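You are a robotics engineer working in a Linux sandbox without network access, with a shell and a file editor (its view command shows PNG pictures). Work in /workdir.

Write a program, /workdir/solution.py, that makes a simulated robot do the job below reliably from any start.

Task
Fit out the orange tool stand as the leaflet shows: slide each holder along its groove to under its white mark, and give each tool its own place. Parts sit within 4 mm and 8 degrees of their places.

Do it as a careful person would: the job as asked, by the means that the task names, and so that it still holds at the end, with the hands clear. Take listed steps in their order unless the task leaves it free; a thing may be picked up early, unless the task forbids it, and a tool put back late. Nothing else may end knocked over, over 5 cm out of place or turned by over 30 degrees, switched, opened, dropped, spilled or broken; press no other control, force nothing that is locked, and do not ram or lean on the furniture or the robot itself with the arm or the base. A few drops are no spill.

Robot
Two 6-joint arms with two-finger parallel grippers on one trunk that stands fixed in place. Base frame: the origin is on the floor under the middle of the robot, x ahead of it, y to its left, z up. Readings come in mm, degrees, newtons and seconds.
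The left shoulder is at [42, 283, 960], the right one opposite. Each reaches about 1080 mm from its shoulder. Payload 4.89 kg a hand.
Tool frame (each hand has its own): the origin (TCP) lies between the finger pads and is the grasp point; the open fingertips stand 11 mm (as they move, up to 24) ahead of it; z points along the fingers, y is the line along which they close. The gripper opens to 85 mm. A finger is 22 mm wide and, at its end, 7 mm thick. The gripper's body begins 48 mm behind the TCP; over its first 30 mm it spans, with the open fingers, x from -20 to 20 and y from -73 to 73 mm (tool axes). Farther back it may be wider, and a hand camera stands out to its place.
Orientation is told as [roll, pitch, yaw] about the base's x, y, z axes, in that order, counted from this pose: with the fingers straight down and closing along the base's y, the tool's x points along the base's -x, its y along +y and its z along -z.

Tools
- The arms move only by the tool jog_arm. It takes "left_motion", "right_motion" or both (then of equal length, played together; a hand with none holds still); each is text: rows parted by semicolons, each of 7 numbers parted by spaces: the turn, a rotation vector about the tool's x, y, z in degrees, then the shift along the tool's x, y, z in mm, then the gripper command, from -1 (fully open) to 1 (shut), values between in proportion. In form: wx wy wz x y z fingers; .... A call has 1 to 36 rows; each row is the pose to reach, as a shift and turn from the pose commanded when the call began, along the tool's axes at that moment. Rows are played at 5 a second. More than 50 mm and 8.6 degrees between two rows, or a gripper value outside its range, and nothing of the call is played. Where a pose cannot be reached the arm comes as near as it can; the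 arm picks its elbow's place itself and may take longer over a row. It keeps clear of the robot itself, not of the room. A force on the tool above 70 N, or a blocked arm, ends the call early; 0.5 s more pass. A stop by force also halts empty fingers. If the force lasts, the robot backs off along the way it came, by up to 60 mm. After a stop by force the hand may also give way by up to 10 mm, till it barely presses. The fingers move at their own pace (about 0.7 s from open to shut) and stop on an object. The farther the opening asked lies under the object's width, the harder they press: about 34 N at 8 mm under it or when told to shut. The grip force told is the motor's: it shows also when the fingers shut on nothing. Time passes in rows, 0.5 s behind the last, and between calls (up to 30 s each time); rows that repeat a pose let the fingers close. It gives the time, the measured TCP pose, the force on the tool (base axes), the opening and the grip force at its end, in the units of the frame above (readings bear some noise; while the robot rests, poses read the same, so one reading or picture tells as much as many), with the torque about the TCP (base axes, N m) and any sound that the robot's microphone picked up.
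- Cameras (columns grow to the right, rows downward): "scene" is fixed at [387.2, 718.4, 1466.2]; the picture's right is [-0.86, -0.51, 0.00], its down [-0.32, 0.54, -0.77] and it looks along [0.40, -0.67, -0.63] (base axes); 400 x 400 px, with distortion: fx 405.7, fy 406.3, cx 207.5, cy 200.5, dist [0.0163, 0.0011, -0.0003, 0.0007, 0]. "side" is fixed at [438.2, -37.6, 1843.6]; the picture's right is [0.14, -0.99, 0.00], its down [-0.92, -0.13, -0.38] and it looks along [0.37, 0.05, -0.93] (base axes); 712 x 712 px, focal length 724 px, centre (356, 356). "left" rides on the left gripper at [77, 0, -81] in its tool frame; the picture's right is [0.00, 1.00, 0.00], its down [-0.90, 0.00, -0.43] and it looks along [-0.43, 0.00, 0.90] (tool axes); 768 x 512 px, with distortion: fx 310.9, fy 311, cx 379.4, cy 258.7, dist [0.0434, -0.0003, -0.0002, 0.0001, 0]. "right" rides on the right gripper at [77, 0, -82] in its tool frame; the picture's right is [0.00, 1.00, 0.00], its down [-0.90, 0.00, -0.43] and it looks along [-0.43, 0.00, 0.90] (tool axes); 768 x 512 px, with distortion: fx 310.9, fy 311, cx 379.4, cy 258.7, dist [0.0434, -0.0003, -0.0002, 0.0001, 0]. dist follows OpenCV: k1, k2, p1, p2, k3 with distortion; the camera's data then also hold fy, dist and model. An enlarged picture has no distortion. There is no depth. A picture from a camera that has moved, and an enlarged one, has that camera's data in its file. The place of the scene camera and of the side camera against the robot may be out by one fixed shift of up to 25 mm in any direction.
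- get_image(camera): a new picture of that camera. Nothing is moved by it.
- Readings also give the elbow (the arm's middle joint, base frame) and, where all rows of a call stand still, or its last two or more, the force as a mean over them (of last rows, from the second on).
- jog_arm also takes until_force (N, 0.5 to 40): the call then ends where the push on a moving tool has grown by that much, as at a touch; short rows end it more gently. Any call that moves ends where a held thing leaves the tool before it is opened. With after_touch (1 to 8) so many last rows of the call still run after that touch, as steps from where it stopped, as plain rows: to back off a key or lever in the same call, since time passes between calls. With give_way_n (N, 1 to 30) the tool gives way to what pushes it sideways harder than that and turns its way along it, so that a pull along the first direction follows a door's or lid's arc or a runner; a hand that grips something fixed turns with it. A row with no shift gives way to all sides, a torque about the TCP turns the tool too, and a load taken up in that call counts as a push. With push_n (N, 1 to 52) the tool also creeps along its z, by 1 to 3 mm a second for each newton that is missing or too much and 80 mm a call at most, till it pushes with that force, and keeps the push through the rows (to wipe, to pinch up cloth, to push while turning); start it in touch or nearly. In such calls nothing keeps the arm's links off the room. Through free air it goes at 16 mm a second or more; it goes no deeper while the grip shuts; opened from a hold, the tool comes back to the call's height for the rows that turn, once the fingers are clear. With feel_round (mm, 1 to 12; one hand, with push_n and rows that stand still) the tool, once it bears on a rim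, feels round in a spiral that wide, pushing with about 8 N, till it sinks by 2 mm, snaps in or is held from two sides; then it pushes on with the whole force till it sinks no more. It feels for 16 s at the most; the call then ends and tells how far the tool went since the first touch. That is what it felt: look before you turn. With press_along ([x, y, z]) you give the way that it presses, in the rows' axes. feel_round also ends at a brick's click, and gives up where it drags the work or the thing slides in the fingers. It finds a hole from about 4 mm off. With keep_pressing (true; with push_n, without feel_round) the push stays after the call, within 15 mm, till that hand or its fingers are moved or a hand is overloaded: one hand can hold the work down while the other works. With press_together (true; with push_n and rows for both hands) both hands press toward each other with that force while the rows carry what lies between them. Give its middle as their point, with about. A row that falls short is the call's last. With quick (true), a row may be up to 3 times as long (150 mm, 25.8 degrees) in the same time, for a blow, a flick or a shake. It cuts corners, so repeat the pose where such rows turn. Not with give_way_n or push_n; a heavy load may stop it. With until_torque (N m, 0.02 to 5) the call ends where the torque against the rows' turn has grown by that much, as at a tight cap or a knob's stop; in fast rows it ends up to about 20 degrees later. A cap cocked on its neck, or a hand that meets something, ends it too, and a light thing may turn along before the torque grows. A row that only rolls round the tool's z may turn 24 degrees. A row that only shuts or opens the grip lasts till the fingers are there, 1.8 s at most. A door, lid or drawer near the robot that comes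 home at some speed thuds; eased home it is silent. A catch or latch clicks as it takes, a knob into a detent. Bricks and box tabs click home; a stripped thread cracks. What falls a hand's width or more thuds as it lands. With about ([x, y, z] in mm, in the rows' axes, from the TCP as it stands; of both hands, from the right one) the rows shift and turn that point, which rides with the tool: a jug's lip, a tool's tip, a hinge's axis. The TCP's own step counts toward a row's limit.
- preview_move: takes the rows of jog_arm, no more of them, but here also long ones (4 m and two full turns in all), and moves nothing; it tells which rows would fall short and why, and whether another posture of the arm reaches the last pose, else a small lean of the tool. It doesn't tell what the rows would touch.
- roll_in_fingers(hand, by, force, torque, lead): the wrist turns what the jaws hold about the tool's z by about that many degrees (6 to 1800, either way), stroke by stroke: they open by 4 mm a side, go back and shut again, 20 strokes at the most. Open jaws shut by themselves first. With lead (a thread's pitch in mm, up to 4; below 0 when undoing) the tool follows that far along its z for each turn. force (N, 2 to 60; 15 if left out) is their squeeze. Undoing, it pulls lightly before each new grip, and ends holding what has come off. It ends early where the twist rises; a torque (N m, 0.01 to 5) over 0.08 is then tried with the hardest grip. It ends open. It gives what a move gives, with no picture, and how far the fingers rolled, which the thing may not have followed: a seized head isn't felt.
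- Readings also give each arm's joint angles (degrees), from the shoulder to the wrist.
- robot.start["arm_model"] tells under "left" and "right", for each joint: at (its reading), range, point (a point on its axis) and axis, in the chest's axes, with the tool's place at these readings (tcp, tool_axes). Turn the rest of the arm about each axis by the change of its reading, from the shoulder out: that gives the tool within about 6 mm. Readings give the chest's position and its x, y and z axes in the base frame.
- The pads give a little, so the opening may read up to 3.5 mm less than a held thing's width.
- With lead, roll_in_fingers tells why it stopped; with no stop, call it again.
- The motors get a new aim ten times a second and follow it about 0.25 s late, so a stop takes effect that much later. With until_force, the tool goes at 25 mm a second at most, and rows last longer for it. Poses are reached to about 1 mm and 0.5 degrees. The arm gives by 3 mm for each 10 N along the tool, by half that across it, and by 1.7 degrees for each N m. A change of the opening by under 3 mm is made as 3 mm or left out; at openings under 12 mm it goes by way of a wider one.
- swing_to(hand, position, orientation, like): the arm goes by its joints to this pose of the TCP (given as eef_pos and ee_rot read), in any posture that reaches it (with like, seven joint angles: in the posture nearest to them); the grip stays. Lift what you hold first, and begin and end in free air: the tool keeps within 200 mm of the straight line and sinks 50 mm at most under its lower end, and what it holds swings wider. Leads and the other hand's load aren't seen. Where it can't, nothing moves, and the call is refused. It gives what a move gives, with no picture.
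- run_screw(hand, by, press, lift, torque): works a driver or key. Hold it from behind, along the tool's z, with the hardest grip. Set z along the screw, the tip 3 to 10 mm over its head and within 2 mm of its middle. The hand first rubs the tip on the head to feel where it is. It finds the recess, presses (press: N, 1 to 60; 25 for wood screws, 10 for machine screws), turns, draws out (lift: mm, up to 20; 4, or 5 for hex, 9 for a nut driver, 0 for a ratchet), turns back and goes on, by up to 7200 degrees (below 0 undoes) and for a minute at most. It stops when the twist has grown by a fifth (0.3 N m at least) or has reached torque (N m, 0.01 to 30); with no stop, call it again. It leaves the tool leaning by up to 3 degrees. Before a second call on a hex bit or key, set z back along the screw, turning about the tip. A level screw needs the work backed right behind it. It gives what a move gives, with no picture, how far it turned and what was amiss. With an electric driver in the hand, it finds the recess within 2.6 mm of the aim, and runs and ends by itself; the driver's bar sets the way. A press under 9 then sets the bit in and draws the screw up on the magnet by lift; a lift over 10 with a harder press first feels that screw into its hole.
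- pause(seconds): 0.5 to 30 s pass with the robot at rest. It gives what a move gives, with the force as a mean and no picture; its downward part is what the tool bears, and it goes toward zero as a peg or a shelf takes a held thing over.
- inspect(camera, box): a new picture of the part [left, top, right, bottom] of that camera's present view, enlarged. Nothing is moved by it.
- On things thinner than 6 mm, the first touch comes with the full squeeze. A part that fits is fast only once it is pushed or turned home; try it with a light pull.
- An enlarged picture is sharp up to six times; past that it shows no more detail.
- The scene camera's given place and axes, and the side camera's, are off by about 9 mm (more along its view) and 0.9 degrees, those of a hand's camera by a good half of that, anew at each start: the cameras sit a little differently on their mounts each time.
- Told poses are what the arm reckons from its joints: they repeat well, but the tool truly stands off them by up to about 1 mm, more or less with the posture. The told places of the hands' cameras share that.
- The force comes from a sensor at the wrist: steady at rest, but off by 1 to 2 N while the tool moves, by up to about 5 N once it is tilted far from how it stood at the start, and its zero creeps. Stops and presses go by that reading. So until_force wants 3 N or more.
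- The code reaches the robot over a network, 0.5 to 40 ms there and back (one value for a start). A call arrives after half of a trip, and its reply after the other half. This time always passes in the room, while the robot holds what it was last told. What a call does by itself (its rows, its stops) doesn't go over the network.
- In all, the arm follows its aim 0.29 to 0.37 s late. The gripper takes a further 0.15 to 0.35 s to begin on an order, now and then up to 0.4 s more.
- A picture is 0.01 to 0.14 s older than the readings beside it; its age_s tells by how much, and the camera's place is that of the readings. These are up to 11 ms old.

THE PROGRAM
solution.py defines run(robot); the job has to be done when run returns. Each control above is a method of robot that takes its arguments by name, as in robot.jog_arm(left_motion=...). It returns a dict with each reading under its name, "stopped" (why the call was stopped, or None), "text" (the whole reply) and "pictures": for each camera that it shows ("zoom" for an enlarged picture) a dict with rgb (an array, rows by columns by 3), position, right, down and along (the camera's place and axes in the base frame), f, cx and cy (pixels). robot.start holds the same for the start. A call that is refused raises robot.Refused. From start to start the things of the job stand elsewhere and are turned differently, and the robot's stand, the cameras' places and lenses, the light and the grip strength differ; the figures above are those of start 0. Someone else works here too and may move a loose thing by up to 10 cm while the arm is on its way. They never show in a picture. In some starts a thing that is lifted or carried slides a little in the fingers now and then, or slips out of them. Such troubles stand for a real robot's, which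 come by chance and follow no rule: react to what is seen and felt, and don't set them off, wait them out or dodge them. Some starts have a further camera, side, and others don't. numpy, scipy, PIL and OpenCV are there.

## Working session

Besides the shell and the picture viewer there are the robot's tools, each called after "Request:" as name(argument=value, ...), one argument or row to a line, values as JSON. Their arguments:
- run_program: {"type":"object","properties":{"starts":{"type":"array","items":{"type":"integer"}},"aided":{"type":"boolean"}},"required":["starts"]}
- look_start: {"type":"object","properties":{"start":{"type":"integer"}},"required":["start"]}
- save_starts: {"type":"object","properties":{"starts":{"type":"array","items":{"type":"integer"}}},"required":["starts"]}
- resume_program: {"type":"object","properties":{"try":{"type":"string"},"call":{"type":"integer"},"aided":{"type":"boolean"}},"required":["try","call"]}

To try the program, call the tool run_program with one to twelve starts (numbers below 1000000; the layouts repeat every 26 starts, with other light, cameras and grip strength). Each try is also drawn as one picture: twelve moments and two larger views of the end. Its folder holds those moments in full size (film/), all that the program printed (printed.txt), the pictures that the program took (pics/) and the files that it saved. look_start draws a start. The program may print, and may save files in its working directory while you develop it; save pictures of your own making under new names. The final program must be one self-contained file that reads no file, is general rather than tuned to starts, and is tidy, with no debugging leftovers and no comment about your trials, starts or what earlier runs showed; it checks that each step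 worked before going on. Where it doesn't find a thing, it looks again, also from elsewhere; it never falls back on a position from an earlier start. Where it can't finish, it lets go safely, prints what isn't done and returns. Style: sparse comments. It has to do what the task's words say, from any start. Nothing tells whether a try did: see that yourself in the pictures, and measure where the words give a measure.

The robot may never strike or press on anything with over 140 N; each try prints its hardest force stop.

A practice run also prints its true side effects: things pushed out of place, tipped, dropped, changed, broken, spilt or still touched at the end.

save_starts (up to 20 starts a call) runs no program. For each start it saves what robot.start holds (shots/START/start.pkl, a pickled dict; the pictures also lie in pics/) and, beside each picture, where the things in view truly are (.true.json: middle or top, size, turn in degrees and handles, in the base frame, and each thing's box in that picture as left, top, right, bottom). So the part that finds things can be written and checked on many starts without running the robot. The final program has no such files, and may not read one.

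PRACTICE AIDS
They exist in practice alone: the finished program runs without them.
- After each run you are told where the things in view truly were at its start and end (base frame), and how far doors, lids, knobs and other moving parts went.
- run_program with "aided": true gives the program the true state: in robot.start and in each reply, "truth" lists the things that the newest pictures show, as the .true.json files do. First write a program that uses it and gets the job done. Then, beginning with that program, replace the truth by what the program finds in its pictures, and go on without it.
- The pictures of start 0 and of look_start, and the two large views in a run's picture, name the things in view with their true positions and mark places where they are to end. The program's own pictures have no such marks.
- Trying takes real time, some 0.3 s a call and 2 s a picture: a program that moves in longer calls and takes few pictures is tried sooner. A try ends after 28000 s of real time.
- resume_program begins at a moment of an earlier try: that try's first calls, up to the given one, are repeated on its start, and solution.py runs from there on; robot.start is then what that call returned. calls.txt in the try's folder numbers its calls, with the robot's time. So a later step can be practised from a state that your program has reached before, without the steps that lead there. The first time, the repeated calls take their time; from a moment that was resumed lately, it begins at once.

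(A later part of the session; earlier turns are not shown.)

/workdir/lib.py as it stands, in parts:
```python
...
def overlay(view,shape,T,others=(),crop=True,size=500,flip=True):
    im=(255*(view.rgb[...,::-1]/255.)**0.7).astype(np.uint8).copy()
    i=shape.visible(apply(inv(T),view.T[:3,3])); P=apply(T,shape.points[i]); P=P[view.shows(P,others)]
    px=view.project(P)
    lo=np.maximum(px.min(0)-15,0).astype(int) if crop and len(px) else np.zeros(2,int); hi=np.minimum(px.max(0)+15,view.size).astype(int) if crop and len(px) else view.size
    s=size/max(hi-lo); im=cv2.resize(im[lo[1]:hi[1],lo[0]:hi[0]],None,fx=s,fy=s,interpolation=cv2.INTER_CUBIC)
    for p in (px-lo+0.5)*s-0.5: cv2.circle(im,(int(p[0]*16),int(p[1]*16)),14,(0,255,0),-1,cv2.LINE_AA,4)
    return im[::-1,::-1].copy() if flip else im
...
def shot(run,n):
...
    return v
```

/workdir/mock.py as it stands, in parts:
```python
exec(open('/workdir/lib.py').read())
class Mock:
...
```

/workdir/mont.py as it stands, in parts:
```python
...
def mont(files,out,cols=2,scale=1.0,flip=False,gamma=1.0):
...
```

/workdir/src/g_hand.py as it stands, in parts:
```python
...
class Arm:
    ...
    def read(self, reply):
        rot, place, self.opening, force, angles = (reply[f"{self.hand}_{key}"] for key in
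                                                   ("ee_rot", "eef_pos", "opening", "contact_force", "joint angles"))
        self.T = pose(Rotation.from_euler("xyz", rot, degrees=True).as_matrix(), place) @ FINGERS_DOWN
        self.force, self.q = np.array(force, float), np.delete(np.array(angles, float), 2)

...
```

```bash
cd /workdir; cp -r src src_bak_013; sed -n 1,260p runs/013_start0/log.txt | cut -c1-170
```

```text
[3 t5 c1]    look 1 l
[4 t5 c1]    look 2 r
[8 t15 c2]    look 3 l
[10 t17 c2]    look 4 l
[12 t20 c2]    look 5 l
[14 t26 c2]    look 6 l
[16 t31 c2]    look 7 l
[20 t41 c3]    look 8 r
[22 t44 c3]    look 9 r
[24 t46 c3]    look 10 r
[26 t49 c3]    look 11 r
[28 t52 c3]    look 12 r
[28 t52 c7]    find red tool 0.56
[28 t52 c9]    find green tool 0.62
[28 t52 c10]    find blue tool 0.64
[28 t52 c11]    find tape 0.66
[28 t52 c13]    find disc 0.58
[28 t52 c13]    find gold centre 0.58
[28 t52 c15]    find walnut rack 0.69
[28 t52 c16]    find pocket 0.63
[28 t52 c18]    find beech rack 0.74
[28 t52 c20]    find cork block 0.70
[28 t52 c20]    find black centre 0.68
[28 t52 c21]    find silver centre 0.55
[28 t52 c22]    find inner peg 0.61
[28 t52 c23]    find inner peg 0.56
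[28 t52 c23] survey [  0.    -0.01  -0.01 878.55  -0.22 739.54] [-0.41 -0.26  0.12  1.74  4.88  0.45] [-0.33  0.34  0.25 -1.62 -0.64  8.57] 
     red tool [811.9  -36.01 750.96]
     green tool [733.24 206.72 751.14]
     blue tool [738.91 140.01 751.52]
     tape [ 655.94 -356.93  751.73]
     disc [ 782.74 -365.35  794.49]
     gold centre [770.37 451.65 777.64]
     walnut rack [638.18 398.74 765.66]
     pocket [ 702.06 -225.12  765.72]
     beech rack [760.91 349.88 765.37]
     cork block [ 841.89 -244.4   753.63]
     black centre [904.15 298.42 780.46]
     silver centre [685.18 251.11 779.82]
     inner peg [ 796.74 -135.04  762.66]
     outer peg [664.19  13.22 763.66]
[28 t52 c23] DO pocket
[28 t52 c27]  take cork block right cost 0.6 w 50 z [-0.01  0.26 -0.97] x [ 0.04 -0.97 -0.26]
[30 t81 c27]    look 13 r
[30 t81 c28]    find cork block 0.62
[30 t81 c28]   confirm cork block [ 0.19 -1.24  0.06  0.2  -0.03  0.1 ]
[34 t87 c28]    jog r 6 F [0.4 0.  0.2] op 64.0 None
[37 t92 c28]   held 50.2 [ 0.1  0.4 -0.4]
[37 t92 c28]  set_down
[38 t92 c28]    look 14 r
[38 t92 c28]   hold [-0.25  1.66  0.25 -1.09  0.02 -1.27] 1 0.70 best 0.70/131
[40 t96 c29]    look 15 r
[40 t96 c29]   hold [ 0.06 -0.67  0.02  0.01 -0.03  0.47] 1 0.86 best 0.86/132
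[41 t99 c29]    jog r 5 F [ 0.1 -0.4  1.1] op 50.2 None
[42 t103 c29]    jog r 3 F [0.  0.4 2. ] op 50.2 stopped in row 15 (right hand): the force on the tool changed by as mu
[44 t106 c29]   put cork block [662.93 -83.4  753.51] [ 108.01  -32.87  108.01 -215.6   -83.2    14.  ]
[44 t106 c31]  take inner peg left cost 2.0 w 13 z [ 0.31 -0.02 -0.95] x [ 0.95 -0.01  0.31]
[48 t121 c31]    look 16 l
[48 t121 c32]    find inner peg 0.72
[48 t121 c32]   confirm inner peg [ 0.11  1.47  0.56 -1.37 -0.27  0.07]
[52 t128 c32]    jog l 6 F [-0.3  0.5  0.2] op 26.7 None
[53 t130 c32]   ! take the fingers missed the inner peg
[53 t130 c32]   ! do the fingers missed the inner peg
[53 t130 c32] DO pocket
[53 t130 c34]  take inner peg right cost 2.2 w 13 z [ 0.44  0.01 -0.9 ] x [ 0.9  -0.01  0.44]
[58 t147 c34]    look 17 r
[58 t147 c35]    find inner peg 0.57
[58 t147 c35]   confirm inner peg [ 0.19  0.38  0.14 -0.46  0.22  0.36]
[62 t154 c35]    jog r 6 F [ 0.4  0.1 -1.4] op 27.1 None
[65 t158 c35]   held 12.9 [ 1.   0.2 -2.7]
[65 t158 c35]  set_down
[66 t158 c35]    look 18 r
[66 t158 c35]   hold [ 0.34  0.09 -0.73  0.56  0.   -0.65] 1 0.81 best 0.81/161
[68 t163 c36]    look 19 r
[68 t163 c36]   hold [-0.87 -0.41  0.02 -0.75 -0.29  0.98] 1 0.79 best 0.79/124
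[69 t166 c36]    jog r 5 F [-0.3 -0.3 -2.3] op 12.9 None
[70 t170 c36]    jog r 3 F [ 0.8 -0.7 -0.8] op 12.9 stopped in row 15 (right hand): the force on the tool changed by as mu
[72 t172 c36]   put inner peg [ 935.54 -391.96  762.73] [  -1.02   -5.61  -20.65   83.68 -401.77    0.16]
[72 t172 c36]  take pocket right cost 3.6 w 62.0 z [ 0.39 -0.32 -0.87] x [-0.67  0.55 -0.5 ]
[75 t181 c36]    look 20 r
[75 t181 c36]    find pocket 0.66
[75 t181 c36]   confirm pocket [ 0.14  0.35 -0.27  1.13  0.1  -1.06]
[79 t188 c36]    jog r 6 F [ 0.  -0.3 -2.1] op 75.9 None
[82 t192 c36]   held 62.0 [ 0.3  0.4 -3.4]
[82 t192 c36]  bring
[83 t194 c36]   at z [ 0.5   0.   -0.87] x [-0.87 -0.   -0.5 ]
[84 t194 c36]    look 21 r
[84 t194 c36]   hold [ 0.16  0.49 -0.09 -0.8   0.15 -0.86] 1 0.79 best 0.79/204
[84 t194 c37]   sight board [0.2  1.21 1.05] [-0.   -0.08  0.09] 0.55/161
[85 t196 c37]    jog r 6 F [ 1.8  3.9 -0.5] op 62.0 stopped in row 3 (right hand): the force on the tool changed by as muc
[86 t196 c37]    look 22 r
[86 t196 c37]   hold [-0.03 -0.03  0.   -0.    0.01  0.04] 1 0.78 best 0.78/203
[86 t196 c37]   sight board [0.22 1.17 0.99] [ 0.05 -0.07  0.04] 0.52/158
[89 t202 c37]    jog r 4 F [-0.3 -1.  -3.1] op 62.0 None
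[89 t202 c37]    progress 6.8 [-0.01  0.04 -0.09] [ 0.71 -0.   -0.04]
[89 t202 c37]    progress 6.8 [-0.01  0.04 -0.09] [ 0.71 -0.   -0.04]
[90 t208 c37]    jog r 12 F [  1.1  -3.  -11.2] op 62.0 None
[90 t208 c37]    progress 128.6 [0.19 0.04 0.08] [0.37 0.   0.05]
[91 t209 c37]    jog r 12 F [  0.1  -3.1 -11.7] op 62.0 None
[91 t209 c37]    progress 130.3 [ 0.19 -0.06  0.08] [ 0.37  0.   -0.05]
[95 t214 c37]    look 23 r
[95 t214 c37]   sight board [0.21 0.52 0.51] [-0.02 -0.06 -0.12] 0.54/242
[95 t214 c37]  check pocket [ 0.52  1.43 -1.3 ] [2.   0.65] 0.69/164
[95 t214 c37] DO cork block
[95 t214 c37]  take cork block right cost 1.5 w 50 z [ 0.59 -0.39 -0.71] x [ 0.59 -0.39  0.71]
[98 t221 c37]    look 24 r
[98 t221 c37]    find cork block 0.67
[98 t221 c37]   confirm cork block [-0.09  1.21 -0.01 -0.08  0.26 -0.39]
[102 t228 c37]    jog r 6 F [ 0.4 -1.  -3.1] op 64.0 None
[105 t232 c37]   held 50.2 [-0.1 -0.7 -3.9]
[105 t232 c37]  bring
[107 t239 c38]   at z [ 0.72  0.   -0.7 ] x [-0.7  -0.   -0.72]
[108 t239 c38]    look 25 r
[108 t239 c38]   hold [-0.32  0.92  0.2   0.01 -0.05 -1.21] 1 0.84 best 0.84/137
[108 t239 c38]   sight pocket [-1.57  0.13  0.46] [ 0.23 -1.18 -0.27] 0.50/389 0.71/107
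[111 t244 c38]    jog r 3 F [ 0.7 -1.2 -2.6] op 50.2 None
[112 t246 c38]    jog r 5 F [ 0.9 -0.6 -3.4] op 50.2 None
[113 t247 c38]    jog r 3 F [ 1.5 -0.8 -2.3] op 50.2 stopped in row 5 (right hand): the force on the tool changed by as muc
[117 t252 c38]    look 26 r
[117 t252 c38]   sight pocket [-0.68  0.02  0.56] [ 0.2  -1.15 -0.07] 0.49/395 0.75/99
[117 t252 c38]  check cork block [-1.65  0.39  4.41] [4.72 5.02] 0.57/101
[117 t252 c38]   ! do the cork block is 5 mm and 5 degrees off its place
[117 t252 c38] DO cork block
[119 t255 c38]    look 27 r
[119 t255 c38]   sight pocket [-0.5   0.32 -0.53] [ 0.16 -0.43 -0.46] 0.56/544 0.71/123
[119 t255 c38]  check cork block [-0.06 -0.23  4.56] [4.57 2.38] 0.78/95
[119 t255 c38]   ! do the cork block is 5 mm and 2 degrees off its place
[119 t255 c38] DO cork block
[121 t257 c38]    look 28 r
[121 t257 c38]   sight pocket [-0.51  0.1  -0.57] [ 0.13 -0.5  -0.35] 0.59/687 0.69/125
[121 t257 c38]  check cork block [ 0.14 -0.09  4.9 ] [4.9  3.17] 0.75/94
[121 t257 c38]   ! do the cork block is 5 mm and 3 degrees off its place
[121 t257 c38] DO cork block
[123 t259 c38]    look 29 r
[123 t259 c38]   sight pocket [-0.29  0.63 -0.6 ] [ 0.18 -0.31 -0.23] 0.58/606 0.74/124
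[123 t259 c38]  check cork block [ 0.79 -0.34  4.76] [4.83 3.22] 0.72/85
[123 t259 c38]   ! do the cork block is 5 mm and 3 degrees off its place
[123 t259 c38] DO cork block
[125 t261 c38]    look 30 r
[125 t261 c38]   sight pocket [-0.63  0.25 -0.59] [ 0.15 -0.19 -0.36] 0.56/507 0.74/123
[125 t261 c38]  check cork block [1.13 0.05 4.29] [4.44 3.51] 0.76/84
[125 t261 c38]   ! do the cork block is 4 mm and 4 degrees off its place
[125 t261 c38] DO walnut rack
[125 t261 c39]  take walnut rack left cost 1.7 w 44.0 z [ 0.22  0.45 -0.87] x [-0.38 -0.78 -0.5 ]
[128 t271 c39]    look 31 l
[128 t271 c40]    find walnut rack 0.60
[128 t271 c40]   confirm walnut rack [-0.29  0.17 -0.07 -0.26 -1.46 -0.02]
[132 t277 c40]    jog l 6 F [-0.6  0.  -0.3] op 58.4 None
[135 t281 c40]   held 43.9 [-0.2  0.8 -2.6]
[135 t281 c40]  bring
[137 t288 c40]   at z [ 0.   -0.5  -0.86] x [ 0.01  0.86 -0.5 ]
[138 t288 c40]    look 32 l
[138 t288 c40]   hold [ 0.1   0.07  0.36 -0.4   0.03 -0.09] 1 0.76 best 0.76/141
[138 t288 c40]   sight board [0.03 0.21 0.45] [-0.04 -0.05 -0.06] 0.52/149
[139 t291 c40]    jog l 6 F [-0.9 -0.6 -1.6] op 43.9 None
[140 t291 c40]    look 33 l
[140 t291 c40]   hold [-0.18 -0.    0.17 -0.06  0.01  0.04] 1 0.74 best 0.74/143
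[140 t291 c40]   sight board [-0.4   0.08  0.33] [-0.   -0.04 -0.08] 0.52/108
[142 t294 c40]    jog l 4 F [-0.4  1.1 -1.1] op 43.9 stopped in row 5 (left hand): the force on the tool changed by as much
[142 t294 c40]    progress 0.6 [-0.13 -0.24  0.  ] [ 0.75 -0.    2.58]
[146 t300 c40]    jog l 4 F [-0.4  1.5 -0.5] op 43.9 stopped in row 9 (left hand): the force on the tool changed by as much
[146 t300 c40]    progress 0.7 [ 0.12  0.26 -0.09] [ 1.65 -0.   -0.12]
[150 t305 c40]    jog l 4 F [-0.7  1.2 -1.2] op 43.9 stopped in row 9 (left hand): the force on the tool changed by as much
[150 t305 c40]    progress 0.6 [-0.13 -0.14  0.  ] [-0.95  0.   -0.32]
[154 t312 c40]    jog l 4 F [-1.2  0.2 -0.9] op 43.9 None
[154 t312 c40]    progress 7.4 [-0.13 -0.14  0.17] [ 0.06 -0.    0.48]
[154 t312 c40]    progress 7.4 [-0.13 -0.14  0.17] [ 0.06 -0.    0.48]
[155 t315 c40]    jog l 12 F [-1.5  0.2 -1.3] op 43.9 None
[155 t315 c40]    progress 55.3 [-0.18 -0.14  0.09] [ 0.13 -0.    0.68]
[159 t319 c40]    look 34 l
[159 t319 c40]   sight board [-0.45  0.3   0.64] [ 0.    0.   -0.07] 0.49/206
[159 t319 c40]  check walnut rack [  0.42 174.47  -1.17] [174.47   0.38] 0.76/164
[159 t319 c40]  push walnut rack [  -0.02 -174.47   -0.01]
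[164 t336 c41]    jog l 12 F [-1.8  0.6 -0.1] op 0.0 None
[165 t340 c41]    jog l 12 F [-0.9  0.6  0.6] op 0.0 None
[167 t342 c41]   pushed left [ 0.81 -0.34 -0.47] [-0.29 -0.94  0.17]
[169 t344 c41]    look 35 l
[169 t344 c41]   sight board [-1.55 -0.    0.8 ] [-0.02 -0.18 -0.05] 0.45/488
[169 t344 c41]  check walnut rack [ 0.54 -1.64 -0.94] [1.97 1.19] 0.46/104
[169 t344 c41] DO gold centre
[169 t344 c42]  take gold centre left cost 1.5 w 24.8 z [ 0.5   0.02 -0.87] x [-0.86 -0.04 -0.5 ]
[171 t349 c42]    look 36 l
[171 t349 c42]    find gold centre 0.66
[171 t349 c42]   confirm gold centre [ 0.16  0.06  0.26 -0.18  0.08  0.09]
[175 t356 c42]    jog l 6 F [-0.7  0.  -1.6] op 38.3 None
[178 t360 c42]   held 24.8 [-1.  -1.2 -2.7]
[178 t360 c42]  bring
[179 t364 c42]   at z [ 0.51 -0.02 -0.86] x [-0.86  0.02 -0.52]
[180 t364 c42]    look 37 l
[180 t364 c42]   hold [ 0.49 -0.21 -0.43  0.54  0.23 -1.45] 1 0.82 best 0.82/114
[180 t364 c42]   sight walnut rack [ 0.54 -0.41  0.22] [0.17 0.36 0.39] 0.47/828 0.47/217
[183 t369 c42]    jog l 3 F [-1.5  0.2 -1.6] op 24.8 None
[184 t372 c42]    jog l 5 F [-0.9 -0.8 -1.2] op 24.8 None
[185 t373 c42]    jog l 3 F [-0.8 -0.5 -1.8] op 24.8 None
[189 t378 c42]    look 38 l
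[189 t378 c42]   sight walnut rack [ 0.32 -0.66  1.56] [-0.15 -0.85  0.73] 0.41/727 0.37/191
[191 t381 c42]    look 39 l
[191 t381 c43]   sight walnut rack [ 0.01 -0.33  1.19] [-0.05 -0.16  0.41] 0.56/738 0.52/197
[193 t385 c43]    look 40 l
[193 t385 c43]   sight walnut rack [-0.94  1.5  -0.23] [ 0.03 -0.21  0.11] 0.23/840 0.53/154
[193 t385 c43]   ! check the gold centre is not on the stand
[193 t385 c43]   ! do the gold centre is not on the stand
[193 t385 c43] DO gold centre
[193 t385 c43]  seek gold centre
[195 t388 c43]    look 41 l
[198 t398 c43]    look 42 l
[198 t398 c44]    find gold centre 0.09
[200 t403 c44]    look 43 l
[200 t403 c45]    find gold centre 0.07
[202 t406 c45]    look 44 l
[204 t412 c45]    look 45 l
[204 t412 c46]    find gold centre 0.41
[204 t412 c46]  found gold centre [869.05 -53.31 747.16] [ 70.78  62.25 -63.54 -10.   -15.61   6.27]
[204 t412 c51]   ! do the gold centre is out of reach
[204 t412 c51] DO gold centre
[204 t412 c56]   ! do the gold centre is out of reach
[204 t412 c56] DO gold centre
[204 t412 c61]   ! do the gold centre is out of reach
[204 t412 c61] DO gold centre
[204 t412 c66]   ! do the gold centre is out of reach
[204 t412 c66] DO black centre
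[204 t412 c67]  take black centre left cost 1.9 w 21.8 z [ 0.5  -0.06 -0.87] x [-0.86  0.1  -0.5 ]
[206 t438 c67]    look 46 l
[206 t438 c67]    find black centre 0.77
[206 t438 c67]   confirm black centre [ 0.13  0.06  0.08  0.36  0.53 -0.27]
[210 t445 c67]    jog l 6 F [-1.5  0.4 -0.9] op 36.3 None
[213 t449 c67]   held 22.1 [-1.   0.6 -1.9]
[213 t449 c67]  bring
[214 t454 c67]   at z [ 0.52 -0.02 -0.86] x [-0.86  0.01 -0.52]
[215 t454 c67]    look 47 l
[215 t454 c67]   hold [-0.11  0.85  0.08 -0.35 -0.06  0.39] 1 0.83 best 0.83/108
[215 t454 c67]   sight walnut rack [-1.92 -0.44  0.47] [ 0.21 -0.9  -0.73] 0.42/833 0.35/217
[218 t458 c67]    jog l 3 F [-1.1 -0.2 -1.2] op 22.1 stopped in row 6 (left hand): the force on the tool changed by as much
[220 t459 c67]    look 48 l
[220 t459 c67]   hold [ 0.08 -0.07  0.06  0.04  0.01 -0.02] 1 0.84 best 0.84/107
[220 t459 c67]   sight walnut rack [-3.04  0.92  0.2 ] [ 0.3  -1.32 -1.32] 0.43/831 0.30/216
[223 t463 c67]    jog l 3 F [-0.7 -0.6 -0.3] op 22.1 stopped in row 5 (left hand): the force on the tool changed by as much
[225 t464 c67]    look 49 l
[225 t464 c68]   hold [-0.01  0.07 -0.06 -0.04  0.05  0.03] 1 0.83 best 0.83/106
[225 t464 c68]   sight walnut rack [-0.25 -1.11 -0.03] [ 0.15  0.02 -0.29] 0.43/839 0.31/215
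[228 t468 c68]    jog l 3 F [-1.1  0.   0.1] op 22.1 stopped in row 6 (left hand): the force on the tool changed by as much
[230 t469 c68]    look 50 l
[230 t469 c68]   hold [-0.04 -0.11  0.02  0.06 -0.04 -0.03] 1 0.85 best 0.85/105
[230 t469 c68]   sight walnut rack [-1.51 -1.04 -0.84] [ 0.06 -1.13 -0.71] 0.40/825 0.33/217
[233 t473 c68]    jog l 3 F [-0.7  0.1 -0.3] op 22.1 stopped in row 5 (left hand): the force on the tool changed by as much
[235 t474 c68]    look 51 l
[235 t474 c68]   hold [ 0.02  0.04  0.05 -0.05 -0.02  0.05] 1 0.86 best 0.86/108
[235 t474 c68]   sight walnut rack [-0.82 -3.36  0.15] [ 0.18 -0.24 -0.27] 0.45/832 0.33/215
[238 t478 c68]    jog l 3 F [-1.5  0.1  0. ] op 22.1 stopped in row 6 (left hand): the force on the tool changed by as much
[240 t479 c68]    look 52 l
[240 t479 c68]   hold [-0.01 -0.01 -0.03  0.01  0.02 -0.02] 1 0.85 best 0.85/108
[240 t479 c68]   sight walnut rack [-2.04 -0.99  0.32] [ 0.31 -1.19 -0.73] 0.42/828 0.31/215
[243 t483 c68]    jog l 3 F [-0.3  0.8 -0.2] op 22.1 stopped in row 5 (left hand): the force on the tool changed by as much
[244 t484 c68]   ! do the black centre does not go in
[244 t484 c68]  set_down
[245 t484 c68]    look 53 l
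[245 t484 c68]   hold [ 0.02  0.08 -0.06 -0.03  0.02 -0.01] 1 0.83 best 0.83/108
[247 t495 c73]    look 54 l
[247 t495 c73]   hold [-0.06 -2.56  0.01  1.48  0.01  1.8 ] 1 0.92 best 0.92/98
[248 t498 c73]    jog l 5 F [-0.7 -0.2 -1.2] op 21.4 None
```

```bash
cd /workdir; cat lib.py; cat mont.py
```

```text
import glob,json,sys,time,os
for _f in sorted(glob.glob('/workdir/src/[a-k]_*.py')): exec(compile(open(_f).read(),_f,'exec'))
from mont import mont
MODELS=models(); SHAPES={k:m.shape for k,m in MODELS.items()}
np.set_printoptions(precision=2,suppress=True,linewidth=200)
def picture(f):
    j=json.load(open(f[:-4]+'.json')); j['rgb']=cv2.imread(f)[...,::-1]; return j
def overlay(view,shape,T,others=(),crop=True,size=500,flip=True):
    im=(255*(view.rgb[...,::-1]/255.)**0.7).astype(np.uint8).copy()
    i=shape.visible(apply(inv(T),view.T[:3,3])); P=apply(T,shape.points[i]); P=P[view.shows(P,others)]
    px=view.project(P)
    lo=np.maximum(px.min(0)-15,0).astype(int) if crop and len(px) else np.zeros(2,int); hi=np.minimum(px.max(0)+15,view.size).astype(int) if crop and len(px) else view.size
    s=size/max(hi-lo); im=cv2.resize(im[lo[1]:hi[1],lo[0]:hi[0]],None,fx=s,fy=s,interpolation=cv2.INTER_CUBIC)
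    for p in (px-lo+0.5)*s-0.5: cv2.circle(im,(int(p[0]*16),int(p[1]*16)),14,(0,255,0),-1,cv2.LINE_AA,4)
    return im[::-1,::-1].copy() if flip else im
def six(T): return np.r_[np.degrees(rotvec(T)),T[:3,3]]
import pickle,tr
def survey(run):
    d=pickle.load(open(glob.glob(f'/workdir/runs/{run}/survey.pkl')[0],'rb')); M=d['mounts']; V=[]
    for v in d['views']:
        T=v['told']; V.append(View(dict(rgb=cv2.imdecode(v['png'],1),f=v['f'],cx=v['c'][0],cy=v['c'][1],right=T[:3,0],down=T[:3,1],along=T[:3,2],position=T[:3,3]),T@inv(CAMERA),M[v['hand']],v['balls']))
    return V,M,d['board']
def truth(s):
    d={}
    for k in (s%26,s%26+26,s%26+52,s%26+78):
        for t in tr.truth(k): d[(t['name'],tuple(t['centre']))]=t
    return list(d.values())
def true_stand(s):
    c=[t for t in truth(s) if 'disc' in t['name']][0]['centre']; return shift(c[0]+95,c[1]+365,740)
STARTS=[0,1,2,3,4,5,6,8,9,10,11,12]
NAMES={'beech tool rack':'beech rack','walnut centre rack':'walnut rack','slatwall peg':'peg','black slatwall pocket':'pocket','red bradawl':'red tool','green scriber':'green tool','blue file':'blue tool','silver cone centre':'silver centre','black cup centre':'black centre','gold ring centre':'gold centre','small sanding disc':'disc','yellow tape roll':'tape','small cork block':'cork block'}
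def true_poses(s,dz=0):
    out=[]
    for t in truth(s):
        n=NAMES.get(t['name'])
        if not n: continue
        R=turn(EZ,t['yaw']+90)
        if n=='peg': R=R@turn(EY,-5.4)
        if 'tool' in n: R=R@turn(EY,-90)@turn(EZ,90)
        if n=='cork block': R=R@turn(EZ,-90)@turn(EX,90)@turn(EZ,90)
        if n=='disc': R=R@turn(EY,-90)
        out.append((n,shift(np.array(t['centre'])+[0,0,dz])@R@shift(-SHAPES[n].middle)))
    return out
def support(view,shape,T,others=(),size=300,flip=True):
    im=(255*(view.rgb[...,::-1]/255.)**0.7).astype(np.uint8).copy()
    m=Match(view,shape,T,others,1.25)
    if len(m.index)<2: return np.zeros((size,size,3),np.uint8)
    c=m.pull(apply(T,m.points),0.5)[2]; px=m.pixels
    lo=np.maximum(px.min(0)-15,0).astype(int); hi=np.minimum(px.max(0)+15,view.size).astype(int)
    s=size/max(hi-lo); im=cv2.resize(im[lo[1]:hi[1],lo[0]:hi[0]],None,fx=s,fy=s,interpolation=cv2.INTER_CUBIC)
    for p,k in zip((px-lo+0.5)*s-0.5,c): cv2.circle(im,(int(p[0]*16),int(p[1]*16)),20,(0,int(255*min(1,1.5*k)),int(255*min(1,2-2*k))),-1,cv2.LINE_AA,4)
    if flip: im=im[::-1,::-1].copy()
    cv2.putText(im,f'{m.weight@c/m.weight.sum():.2f} {m.weight.sum():.0f}',(3,14),0,0.5,(255,255,0),1)
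    return im
def topview(bodies,B,balls=None,scale=0.62,label=''):
    W,H=int(1100*scale),int(560*scale); im=np.full((H,W,3),255,np.uint8)
    px=lambda P: np.int32(np.c_[(600-P[:,1])*scale,(260-P[:,0])*scale])
    for b in bodies:
        for so in b.shape.solids:
            P=apply(inv(B)@b.T,so.corners); cv2.polylines(im,[cv2.convexHull(px(P))],True,(0,0,200) if isinstance(b,Part) else (90,90,90),1,cv2.LINE_AA)
        if isinstance(b,Part): cv2.putText(im,b.name[:3],tuple(map(int,px(apply(inv(B)@b.T,b.shape.middle)[None])[0])),0,0.35,(200,0,0),1)
    if balls is not None:
        P=apply(inv(B),balls[:,:3])
        for p,r in zip(px(P),balls[:,3]): cv2.circle(im,tuple(map(int,p)),int(r*scale),(0,160,0),1)
    cv2.putText(im,label,(3,14),0,0.5,(0,0,0),1)
    return im
def shot(run,n):
    v=pickle.load(open(glob.glob(f'/workdir/runs/{run}*/v{n:03d}.pkl')[0],'rb')); T=v['T']
    v['view']=View(dict(rgb=cv2.imdecode(v['png'],1),f=v['f'],cx=v['c'][0],cy=v['c'][1],right=T[:3,0],down=T[:3,1],along=T[:3,2],position=T[:3,3]),v['T'],v['mount'],v['balls'])
    return v
import sys,cv2,numpy as np,os
def mont(files,out,cols=2,scale=1.0,flip=False,gamma=1.0):
    ims=[]
    for f in files:
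        im=cv2.imread(f) if isinstance(f,str) else f
        if flip: im=im[::-1,::-1].copy()
        if gamma!=1: im=(255*(im/255.)**gamma).astype(np.uint8)
        if scale!=1: im=cv2.resize(im,None,fx=scale,fy=scale,interpolation=cv2.INTER_AREA)
        if isinstance(f,str): cv2.putText(im,os.path.basename(f),(5,15),0,0.5,(255,255,0),1)
        ims.append(im)
    h=max(i.shape[0] for i in ims);w=max(i.shape[1] for i in ims)
    rows=(len(ims)+cols-1)//cols
    M=np.zeros((rows*h,cols*w,3),np.uint8)
    for k,im in enumerate(ims): M[k//cols*h:k//cols*h+im.shape[0],k%cols*w:k%cols*w+im.shape[1]]=im
    cv2.imwrite(out,M)
if __name__=='__main__':
    import argparse,glob
    a=argparse.ArgumentParser();a.add_argument('run');a.add_argument('n',nargs='+');a.add_argument('-c',type=int,default=2);a.add_argument('-s',type=float,default=1);a.add_argument('-f',action='store_true');a.add_argument('-g',type=float,default=1);a.add_argument('-o',default='/tmp/m.png')
    a=a.parse_args()
    mont([glob.glob(f'/workdir/runs/{a.run}*/pics/{int(n):03d}_*.png')[0] for n in a.n],a.o,a.c,a.s,a.f,a.g)
```

```bash
cd /workdir; cat src/a_geom.py src/c_arm.py
```

```text
"""Fits out the slatwall tool stand in the order of its leaflet. Lengths in mm, angles in degrees."""
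import contextlib
import copy
import functools
import itertools

import cv2
import numpy as np
from scipy.optimize import least_squares
from scipy.sparse.csgraph import dijkstra
from scipy.spatial import ConvexHull
from scipy.spatial.distance import cdist
from scipy.spatial.transform import Rotation

HANDS = ("left", "right")
EX, EY, EZ = np.eye(3)


# ---------------------------------------------------------------- frames

def pose(R=None, p=(0, 0, 0)):
    T = np.eye(4)
    if R is not None:
        T[:3, :3] = R
    T[:3, 3] = p
    return T


def shift(x, y=None, z=None):
    return pose(None, x if y is None else (x, y, z))


def turn(axis, degrees):
    return pose(cv2.Rodrigues(np.radians(degrees) * np.asarray(axis, float))[0])


def twist(v):
    """Pose from a rotation vector in radians and a shift."""
    return pose(cv2.Rodrigues(np.array(v[:3], float))[0], v[3:])


def twists(v):
    """Poses from rows of a rotation vector in degrees and a shift."""
    T = np.tile(np.eye(4), (len(v), 1, 1))
    T[:, :3, :3], T[:, :3, 3] = Rotation.from_rotvec(v[:, :3], degrees=True).as_matrix(), v[:, 3:]
    return T


def rotvec(R):
    return Rotation.from_matrix(R[:3, :3]).as_rotvec()


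def inv(T):
    return np.linalg.inv(T)


def apply(T, points):
    """Moves points by a pose, or by each of a stack of poses."""
    origin = T[:3, 3] if T.ndim == 2 else T[..., None, :3, 3]
    return np.asarray(points) @ np.swapaxes(T[..., :3, :3], -1, -2) + origin


def norm(v):
    return np.sqrt(np.einsum("...i,...i", v, v))


def unit(v):
    return np.asarray(v, float) / np.maximum(norm(v), 1e-9)[..., None]


def angle(a, b):
    return np.degrees(np.arccos(np.clip(unit(a) @ unit(b), -1, 1)))


def apart(A, B):
    """Distance and angle between two poses."""
    cos = (np.sum(A[:3, :3] * B[:3, :3]) - 1) / 2
    return norm(A[:3, 3] - B[:3, 3]), np.degrees(np.arccos(np.clip(cos, -1, 1)))


def blend(A, B, n):
    """n poses on the straight way from A (left out) to B."""
    w = rotvec(A[:3, :3].T @ B[:3, :3])
    return [pose(A[:3, :3] @ cv2.Rodrigues(w * s)[0], A[:3, 3] + s * (B[:3, 3] - A[:3, 3]))
            for s in np.arange(1, n + 1) / n]


def swing(a, b):
    """The least turn that takes direction a to direction b."""
    axis = np.cross(a, b)
    if norm(axis) < 1e-9:
        axis = np.cross(a, EX if abs(a[0]) < 0.9 else EY)
    return turn(unit(axis), angle(a, b))


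# ---------------------------------------------------------------- shapes

class Solid:
    """A convex body with its faces, its edges and a bounding box or cylinder."""

    def __init__(self, points, frame=np.eye(4), round_=False):
        local = np.asarray(points, float)
        self.corners = apply(frame, local)
        hull = ConvexHull(self.corners)
        faces = hull.equations
        self.planes = np.unique(faces.round(3), axis=0)
        self.edges = []
        for i, (triangle, others) in enumerate(zip(hull.simplices, hull.neighbors)):
            for k, j in enumerate(others):
                if j > i and faces[i, :3] @ faces[j, :3] < 0.9999:
                    self.edges.append((*np.delete(triangle, k), faces[i, :3], faces[j, :3]))
        low, high = local.min(0), local.max(0)
        self.frame, self.half, self.round = frame @ shift((low + high) / 2), (high - low) / 2, round_
        if round_:
            self.half[:2] = self.half[:2].max()


def box(x, y, z, frame=np.eye(4)):
    return Solid(list(itertools.product(x, y, z)), frame)


def ring(radius, z, sides=24):
    a = np.arange(sides) * 2 * np.pi / sides
    return np.c_[radius * np.cos(a), radius * np.sin(a), np.full(sides, float(z))]


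def lathe(*profile, sides=24, frame=np.eye(4)):
    return Solid(np.vstack([ring(r, z, sides) for r, z in profile]), frame, True)


def outline(x, y, z, radius):
    """A level rectangle with rounded corners."""
    points = []
    for k, (i, j) in enumerate([(1, 1), (0, 1), (0, 0), (1, 0)]):
        a = np.radians(90 * k + np.linspace(0, 90, 5))
        middle = np.array([x[i] - radius * (2 * i - 1), y[j] - radius * (2 * j - 1), z])
        points.append(middle + radius * np.c_[np.cos(a), np.sin(a), 0 * a])
    return np.vstack(points)


class Shape:
    """Convex solids and closed lines on their faces, sampled along the edges. Plain solids show no edges;
    the lines of an orange shape run clockwise round its orange."""

    def __init__(self, solids, lines=(), spacing=3.0, plain=(), orange=False):
        self.solids, self.orange = list(solids) + list(plain), orange
        corners, edges = [], []
        for solid in solids:
            edges += [(a + len(corners), b + len(corners), m, n) for a, b, m, n in solid.edges]
            corners += list(solid.corners)
        for points, normal in lines:
            k = len(corners)
            edges += [(k + i, k + (i + 1) % len(points), normal, normal) for i in range(len(points) - (len(points) == 2))]
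            corners += list(points)
        self.corners = np.array(corners, float)
        self.extent = np.vstack([s.corners for s in self.solids])
        self.low, self.high = self.extent.min(0), self.extent.max(0)
        self.middle = (self.low + self.high) / 2
        self.radius = norm(self.extent - self.middle).max()
        if not edges:
            return
        a, b, m, n = (np.array(column) for column in zip(*edges))
        length = norm(self.corners[b] - self.corners[a])
        count = np.ceil(length / spacing).astype(int)
        edge = np.repeat(np.arange(len(a)), count)
        self.share = np.concatenate([(np.arange(c) + 0.5) / c for c in count])[:, None]
        self.ends = a[edge], b[edge]
        self.points = self.corners[a[edge]] * (1 - self.share) + self.corners[b[edge]] * self.share
        self.along = unit(self.corners[b] - self.corners[a])[edge]
        self.normals = m[edge].astype(float), n[edge].astype(float)
        bend = np.sum(m * n, axis=1)[edge]
        self.sharp = (bend < 0.8) | (bend > 0.99999)
        self.weight = (length / count)[edge] / spacing
        m, n = self.normals
        self.weight[self.contains(self.points + 0.2 * m - 0.1 * n) | self.contains(self.points + 0.2 * n - 0.1 * m)] = 0

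    def contains(self, points):
        return np.any([np.all(points @ s.planes[:, :3].T + s.planes[:, 3] < 0, axis=-1) for s in self.solids], axis=0)

    def distance(self, points):
        """Signed distance from the solids' bounds."""
        least = np.inf
        for solid in self.solids:
            local = np.abs((points - solid.frame[:3, 3]) @ solid.frame[:3, :3])
            if solid.round:
                local[..., 0] = local[..., 1] = np.hypot(local[..., 0], local[..., 1])
            out = (local - solid.half)[..., int(solid.round):]
            least = np.minimum(least, norm(np.maximum(out, 0)) + np.minimum(out.max(axis=-1), 0))
        return least

    def balls(self):
        """Rows of x, y, z and radius that fill the solids."""
        rows = []
        for solid in self.solids:
            r = np.clip(solid.half.min(), 3.5, 13)
            span = np.maximum(solid.half - 0.8 * r, 0) * (solid.half > 1.05 * r)
            grid = np.array(list(itertools.product(*(np.linspace(-s, s, int(np.ceil(1.3 * s / r)) + 1) for s in span))))
            if solid.round:
                grid[:, :2] *= np.minimum(span[0] / np.maximum(norm(grid[:, :2]), 1e-6), 1)[:, None]
            rows.append(np.c_[apply(solid.frame, grid), np.full(len(grid), r)])
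        return np.vstack(rows)

    def hides(self, eye, points, slack=0.4):
        """Which points lie behind or inside this shape, seen from eye (all in its own frame)."""
        hidden = np.zeros(len(points), bool)
        rays = points - eye
        reach = np.clip(rays @ (self.middle - eye) / np.sum(rays * rays, axis=1), 0, 1)
        near = np.flatnonzero(norm(eye + reach[:, None] * rays - self.middle) < self.radius)
        for solid in self.solids if len(near) else ():
            start = solid.planes[:, :3] @ eye + solid.planes[:, 3] + slack
            rate = rays[near] @ solid.planes[:, :3].T
            rate[np.abs(rate) < 1e-9] = 1e-9
            t = -start / rate
            enter = np.where(rate < 0, t, 0).max(axis=1)
            leave = np.where(rate > 0, t, 1).min(axis=1)
            hidden[near] |= np.maximum(enter, 0) < np.minimum(leave, 1)
        return hidden

    def visible(self, eye):
        """Indices of the edge samples that show from eye."""
        a, b = (np.sum((eye - self.points) * n, axis=1) > 0 for n in self.normals)
        index = np.flatnonzero(np.where(self.sharp, a | b, a ^ b) & (self.weight > 0))
        return index[~self.hides(eye, self.points[index])]


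# ---------------------------------------------------------------- the arms
# Joint angles are reckoned for the left arm; the right one is its mirror image.

SHOULDER = np.array([60.0, 420.0, 960.0])
JOINT_LOW = np.array([-100.0, -60, 9, -60, 16, -172])
JOINT_HIGH = np.array([110.0, 108, 158, 268, 158, 172])
FLIP = {"left": np.eye(4), "right": np.diag([1.0, -1, 1, 1])}
FINGERS_DOWN = pose(np.diag([-1.0, 1, -1]))
CAMERA = shift(77, 0, -81) @ turn(EY, -25.45) @ turn(EZ, 90)
WIDE_OPEN = 85.0


def chain(q):
    """For rows of joint angles: elbow, forearm's end, wrist, the elbow's axis and the tool's pose."""
    q1, q2, q3, q4, q5, q6 = np.radians(q).T[..., None]
    u, v = np.cos(q1) * EX - np.sin(q1) * EY, np.sin(q1) * EX + np.cos(q1) * EY
    elbow = SHOULDER + 425 * (np.sin(q2) * u + np.cos(q2) * EZ)
    end = elbow + 392 * (np.sin(q2 + q3) * u + np.cos(q2 + q3) * EZ)
    a = q2 + q3 - q4
    w = np.cos(a) * u - np.sin(a) * EZ
    wrist = end - 134 * v + 100 * w
    z = -np.sin(q5) * (np.sin(a) * u + np.cos(a) * EZ) - np.cos(q5) * v
    x = np.sin(q6) * np.cross(z, w) - np.cos(q6) * w
    T = np.tile(np.eye(4), (len(q), 1, 1))
    T[:, :3] = np.stack([x, np.cross(z, x), z, wrist + 242 * z], axis=-1)
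    return elbow, end, wrist, v, T


def tool_poses(hand, q):
    return FLIP[hand] @ chain(np.atleast_2d(q))[-1] @ FLIP[hand]


def joints(hand, T):
    """Joint angles for a stack of tool poses; NaN where there are none."""
    T = FLIP[hand] @ np.reshape(T, (-1, 4, 4)) @ FLIP[hand]
    x, z = T[:, :3, 0], T[:, :3, 2]
    wrist = T[:, :3, 3] - 242 * z - SHOULDER
    with np.errstate(invalid="ignore"):
        q1 = -np.arctan2(wrist[:, 1], wrist[:, 0]) - np.arcsin(134 / norm(wrist[:, :2]))
        u = np.c_[np.cos(q1), -np.sin(q1), 0 * q1]
        q5 = np.arccos(np.sum(z * np.cross(u, EZ), axis=1))
        a = np.arctan2(-np.sum(z * u, axis=1), -z[:, 2])
        w = np.cos(a)[:, None] * u - np.sin(a)[:, None] * EZ
        q6 = np.arctan2(np.sum(x * np.cross(z, w), axis=1), -np.sum(x * w, axis=1))
        end = wrist - 100 * w
        out, up = np.sum(end * u, axis=1), end[:, 2]
        q3 = np.arccos((out ** 2 + up ** 2 - 425 ** 2 - 392 ** 2) / (2 * 425 * 392))
        q2 = np.arctan2(out, up) - np.arctan2(392 * np.sin(q3), 425 + 392 * np.cos(q3))
        q = np.degrees(np.c_[q1, q2, q3, (q2 + q3 - a + 1.2) % (2 * np.pi) - 1.2, q5, q6])
        q[~np.all((q >= JOINT_LOW) & (q <= JOINT_HIGH), axis=1)] = np.nan
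    return q


def strain(q):
    """Grows from 0 toward 1 as a joint nears its limit or the arm stretches out."""
    room = np.minimum(q - JOINT_LOW, JOINT_HIGH - q) / (10, 8, 25, 10, 15, 6)
    return np.clip(1 - room.min(axis=-1), 0, 1)


def fingertip(opening):
    return np.sqrt(57.5 ** 2 - (opening / 2 - 5.7) ** 2) - 33


def gripper_balls(opening):
    """The gripper with its camera as rows of x, y, z and radius."""
    y, tip = opening / 2, fingertip(opening)
    outer, knuckle = (y + 19, tip - 51), (56 + 0.07 * opening, -64 - 0.27 * opening)
    links = [((y + 3.75, tip - 3.75), (y + 3.75, tip - 34), 7, (-7.3, -2.4, 2.4, 7.3), 3.75),
             ((y + 0.6, tip - 0.6), (y + 6.9, tip - 0.6), 2, (-10.4, 0, 10.4), 0.6),
             ((y + 9, tip - 12.5), outer, 6, (-6, 0, 6), 6.5),
             ((13.2, -77.5), (y + 7.5, tip - 44.5), 5, (-13, 0, 13), 6.5),
             (outer, knuckle, 4, (-4, 4), 9), (knuckle, (34, -86), 3, (0,), 12)]
    rows = [(x, side * b, c, r) for start, end, count, across, r in links
            for b, c in np.linspace(start, end, count) for x in across for side in (-1, 1)]
    rows += [(0, b, -69, 20) for b in (-20, 0, 20)] + [(0, 0, c, 39) for c in (-108, -128, -150)]
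    return np.array(rows + [(84, 0, -98, 24), (57, 0, -113, 22), (-44, 0, -105, 25)])


GRIPPER = np.array([gripper_balls(w) for w in np.arange(86.0)])


def gripper(opening):
    return GRIPPER[np.clip(np.round(opening), 0, 85).astype(int)]


def moved(T, balls):
    """Balls moved by a pose or by each of a stack of poses."""
    centres = apply(T, balls[..., :3])
    return np.concatenate([centres, np.broadcast_to(balls[..., 3:], centres.shape[:-1] + (1,))], axis=-1)


def arm_balls(hand, q):
    """The links of the arm for rows of joint angles, from the shoulder out."""
    elbow, end, wrist, v, T = chain(q)
    z, knee = T[:, :3, 2], end - 134 * v
    links = [(SHOULDER - 138 * v, elbow - 138 * v, 7, 64), (elbow - 70 * v, elbow, 2, 62),
             (elbow - 7 * v, end - 7 * v, 11, 45), (end + 14 * v, knee, 5, 44),
             (1.22 * knee - 0.22 * wrist, wrist, 4, 44), (wrist - 22 * z, wrist + 68 * z, 4, 43)]
    centres = np.concatenate([np.linspace(a, b, n, axis=1) for a, b, n, _ in links], axis=1)
    radii = np.concatenate([np.full(n, r) for _, _, n, r in links])
    return np.dstack([centres * np.diag(FLIP[hand])[:3], np.tile(radii, (len(q), 1))])


def ball_gaps(a, b):
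    """The least gap between two sets of balls, for each of a stack of them."""
    return (norm(a[..., None, :3] - b[..., None, :, :3]) - a[..., None, 3] - b[..., None, :, 3]).min(axis=(-1, -2))


FAR = 30.0


class Body:
    """A shape and, once it has been seen, its pose in the base frame."""

    def __init__(self, name, shape, T=None):
        self.name, self.shape, self.T = name, shape, T


def gaps(balls, bodies):
    """For each of a stack of ball sets, its gap to each body, up to FAR."""
    result = np.full((len(balls), len(bodies)), FAR)
    if not balls.size:
        return result
    reach = balls[..., 3:] + FAR
    low, high = balls[..., :3] - reach, balls[..., :3] + reach
    lowest, highest = low.min(axis=1), high.max(axis=1)
    for k, body in enumerate(bodies):
        extent = apply(body.T, body.shape.extent)
        a, b = extent.min(0), extent.max(0)
        rows = np.flatnonzero(np.all((lowest < b) & (highest > a), axis=1))
        if len(rows):
            i, j = np.nonzero(low[rows, :, 2] < b[2])
            i = rows[i]
            near = np.all((low[i, j] < b) & (high[i, j] > a), axis=1)
            i, j = i[near], j[near]
            np.minimum.at(result[:, k], i, body.shape.distance(apply(inv(body.T), balls[i, j, :3])) - balls[i, j, 3])
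    return result
```

```bash
cd /workdir; cat > /tmp/v.py <<'E'
exec(open('/workdir/lib.py').read())
import sys
run=sys.argv[1]; name=sys.argv[2]; ims=[]
for n in sys.argv[3:]:
    s=shot(run,int(n)); v=s['view']
    if name=='-': im=(255*(v.rgb[::-1,::-1,::-1]/255.)**0.7).astype(np.uint8); im=cv2.resize(im,None,fx=640/im.shape[1],fy=640/im.shape[1],interpolation=cv2.INTER_AREA)
    else:
        T=s['T']@s['hold'] if s['load']==name else s['parts'][name][0]
        im=overlay(v,SHAPES['peg' if 'peg' in name else name],T,size=420)
    im=np.ascontiguousarray(im); cv2.putText(im,n,(3,14),0,0.5,(255,255,0),1); ims.append(im)
mont(ims,'/tmp/m.png',2 if name=='-' else 3)
E
cp /tmp/v.py v.py; python3 v.py 013 - 34 35 37 26; python3 -c "
exec(open('/workdir/lib.py').read())
print(shot('013',34)['view'].rgb.shape)"
```

```text
(512, 768, 3)
```

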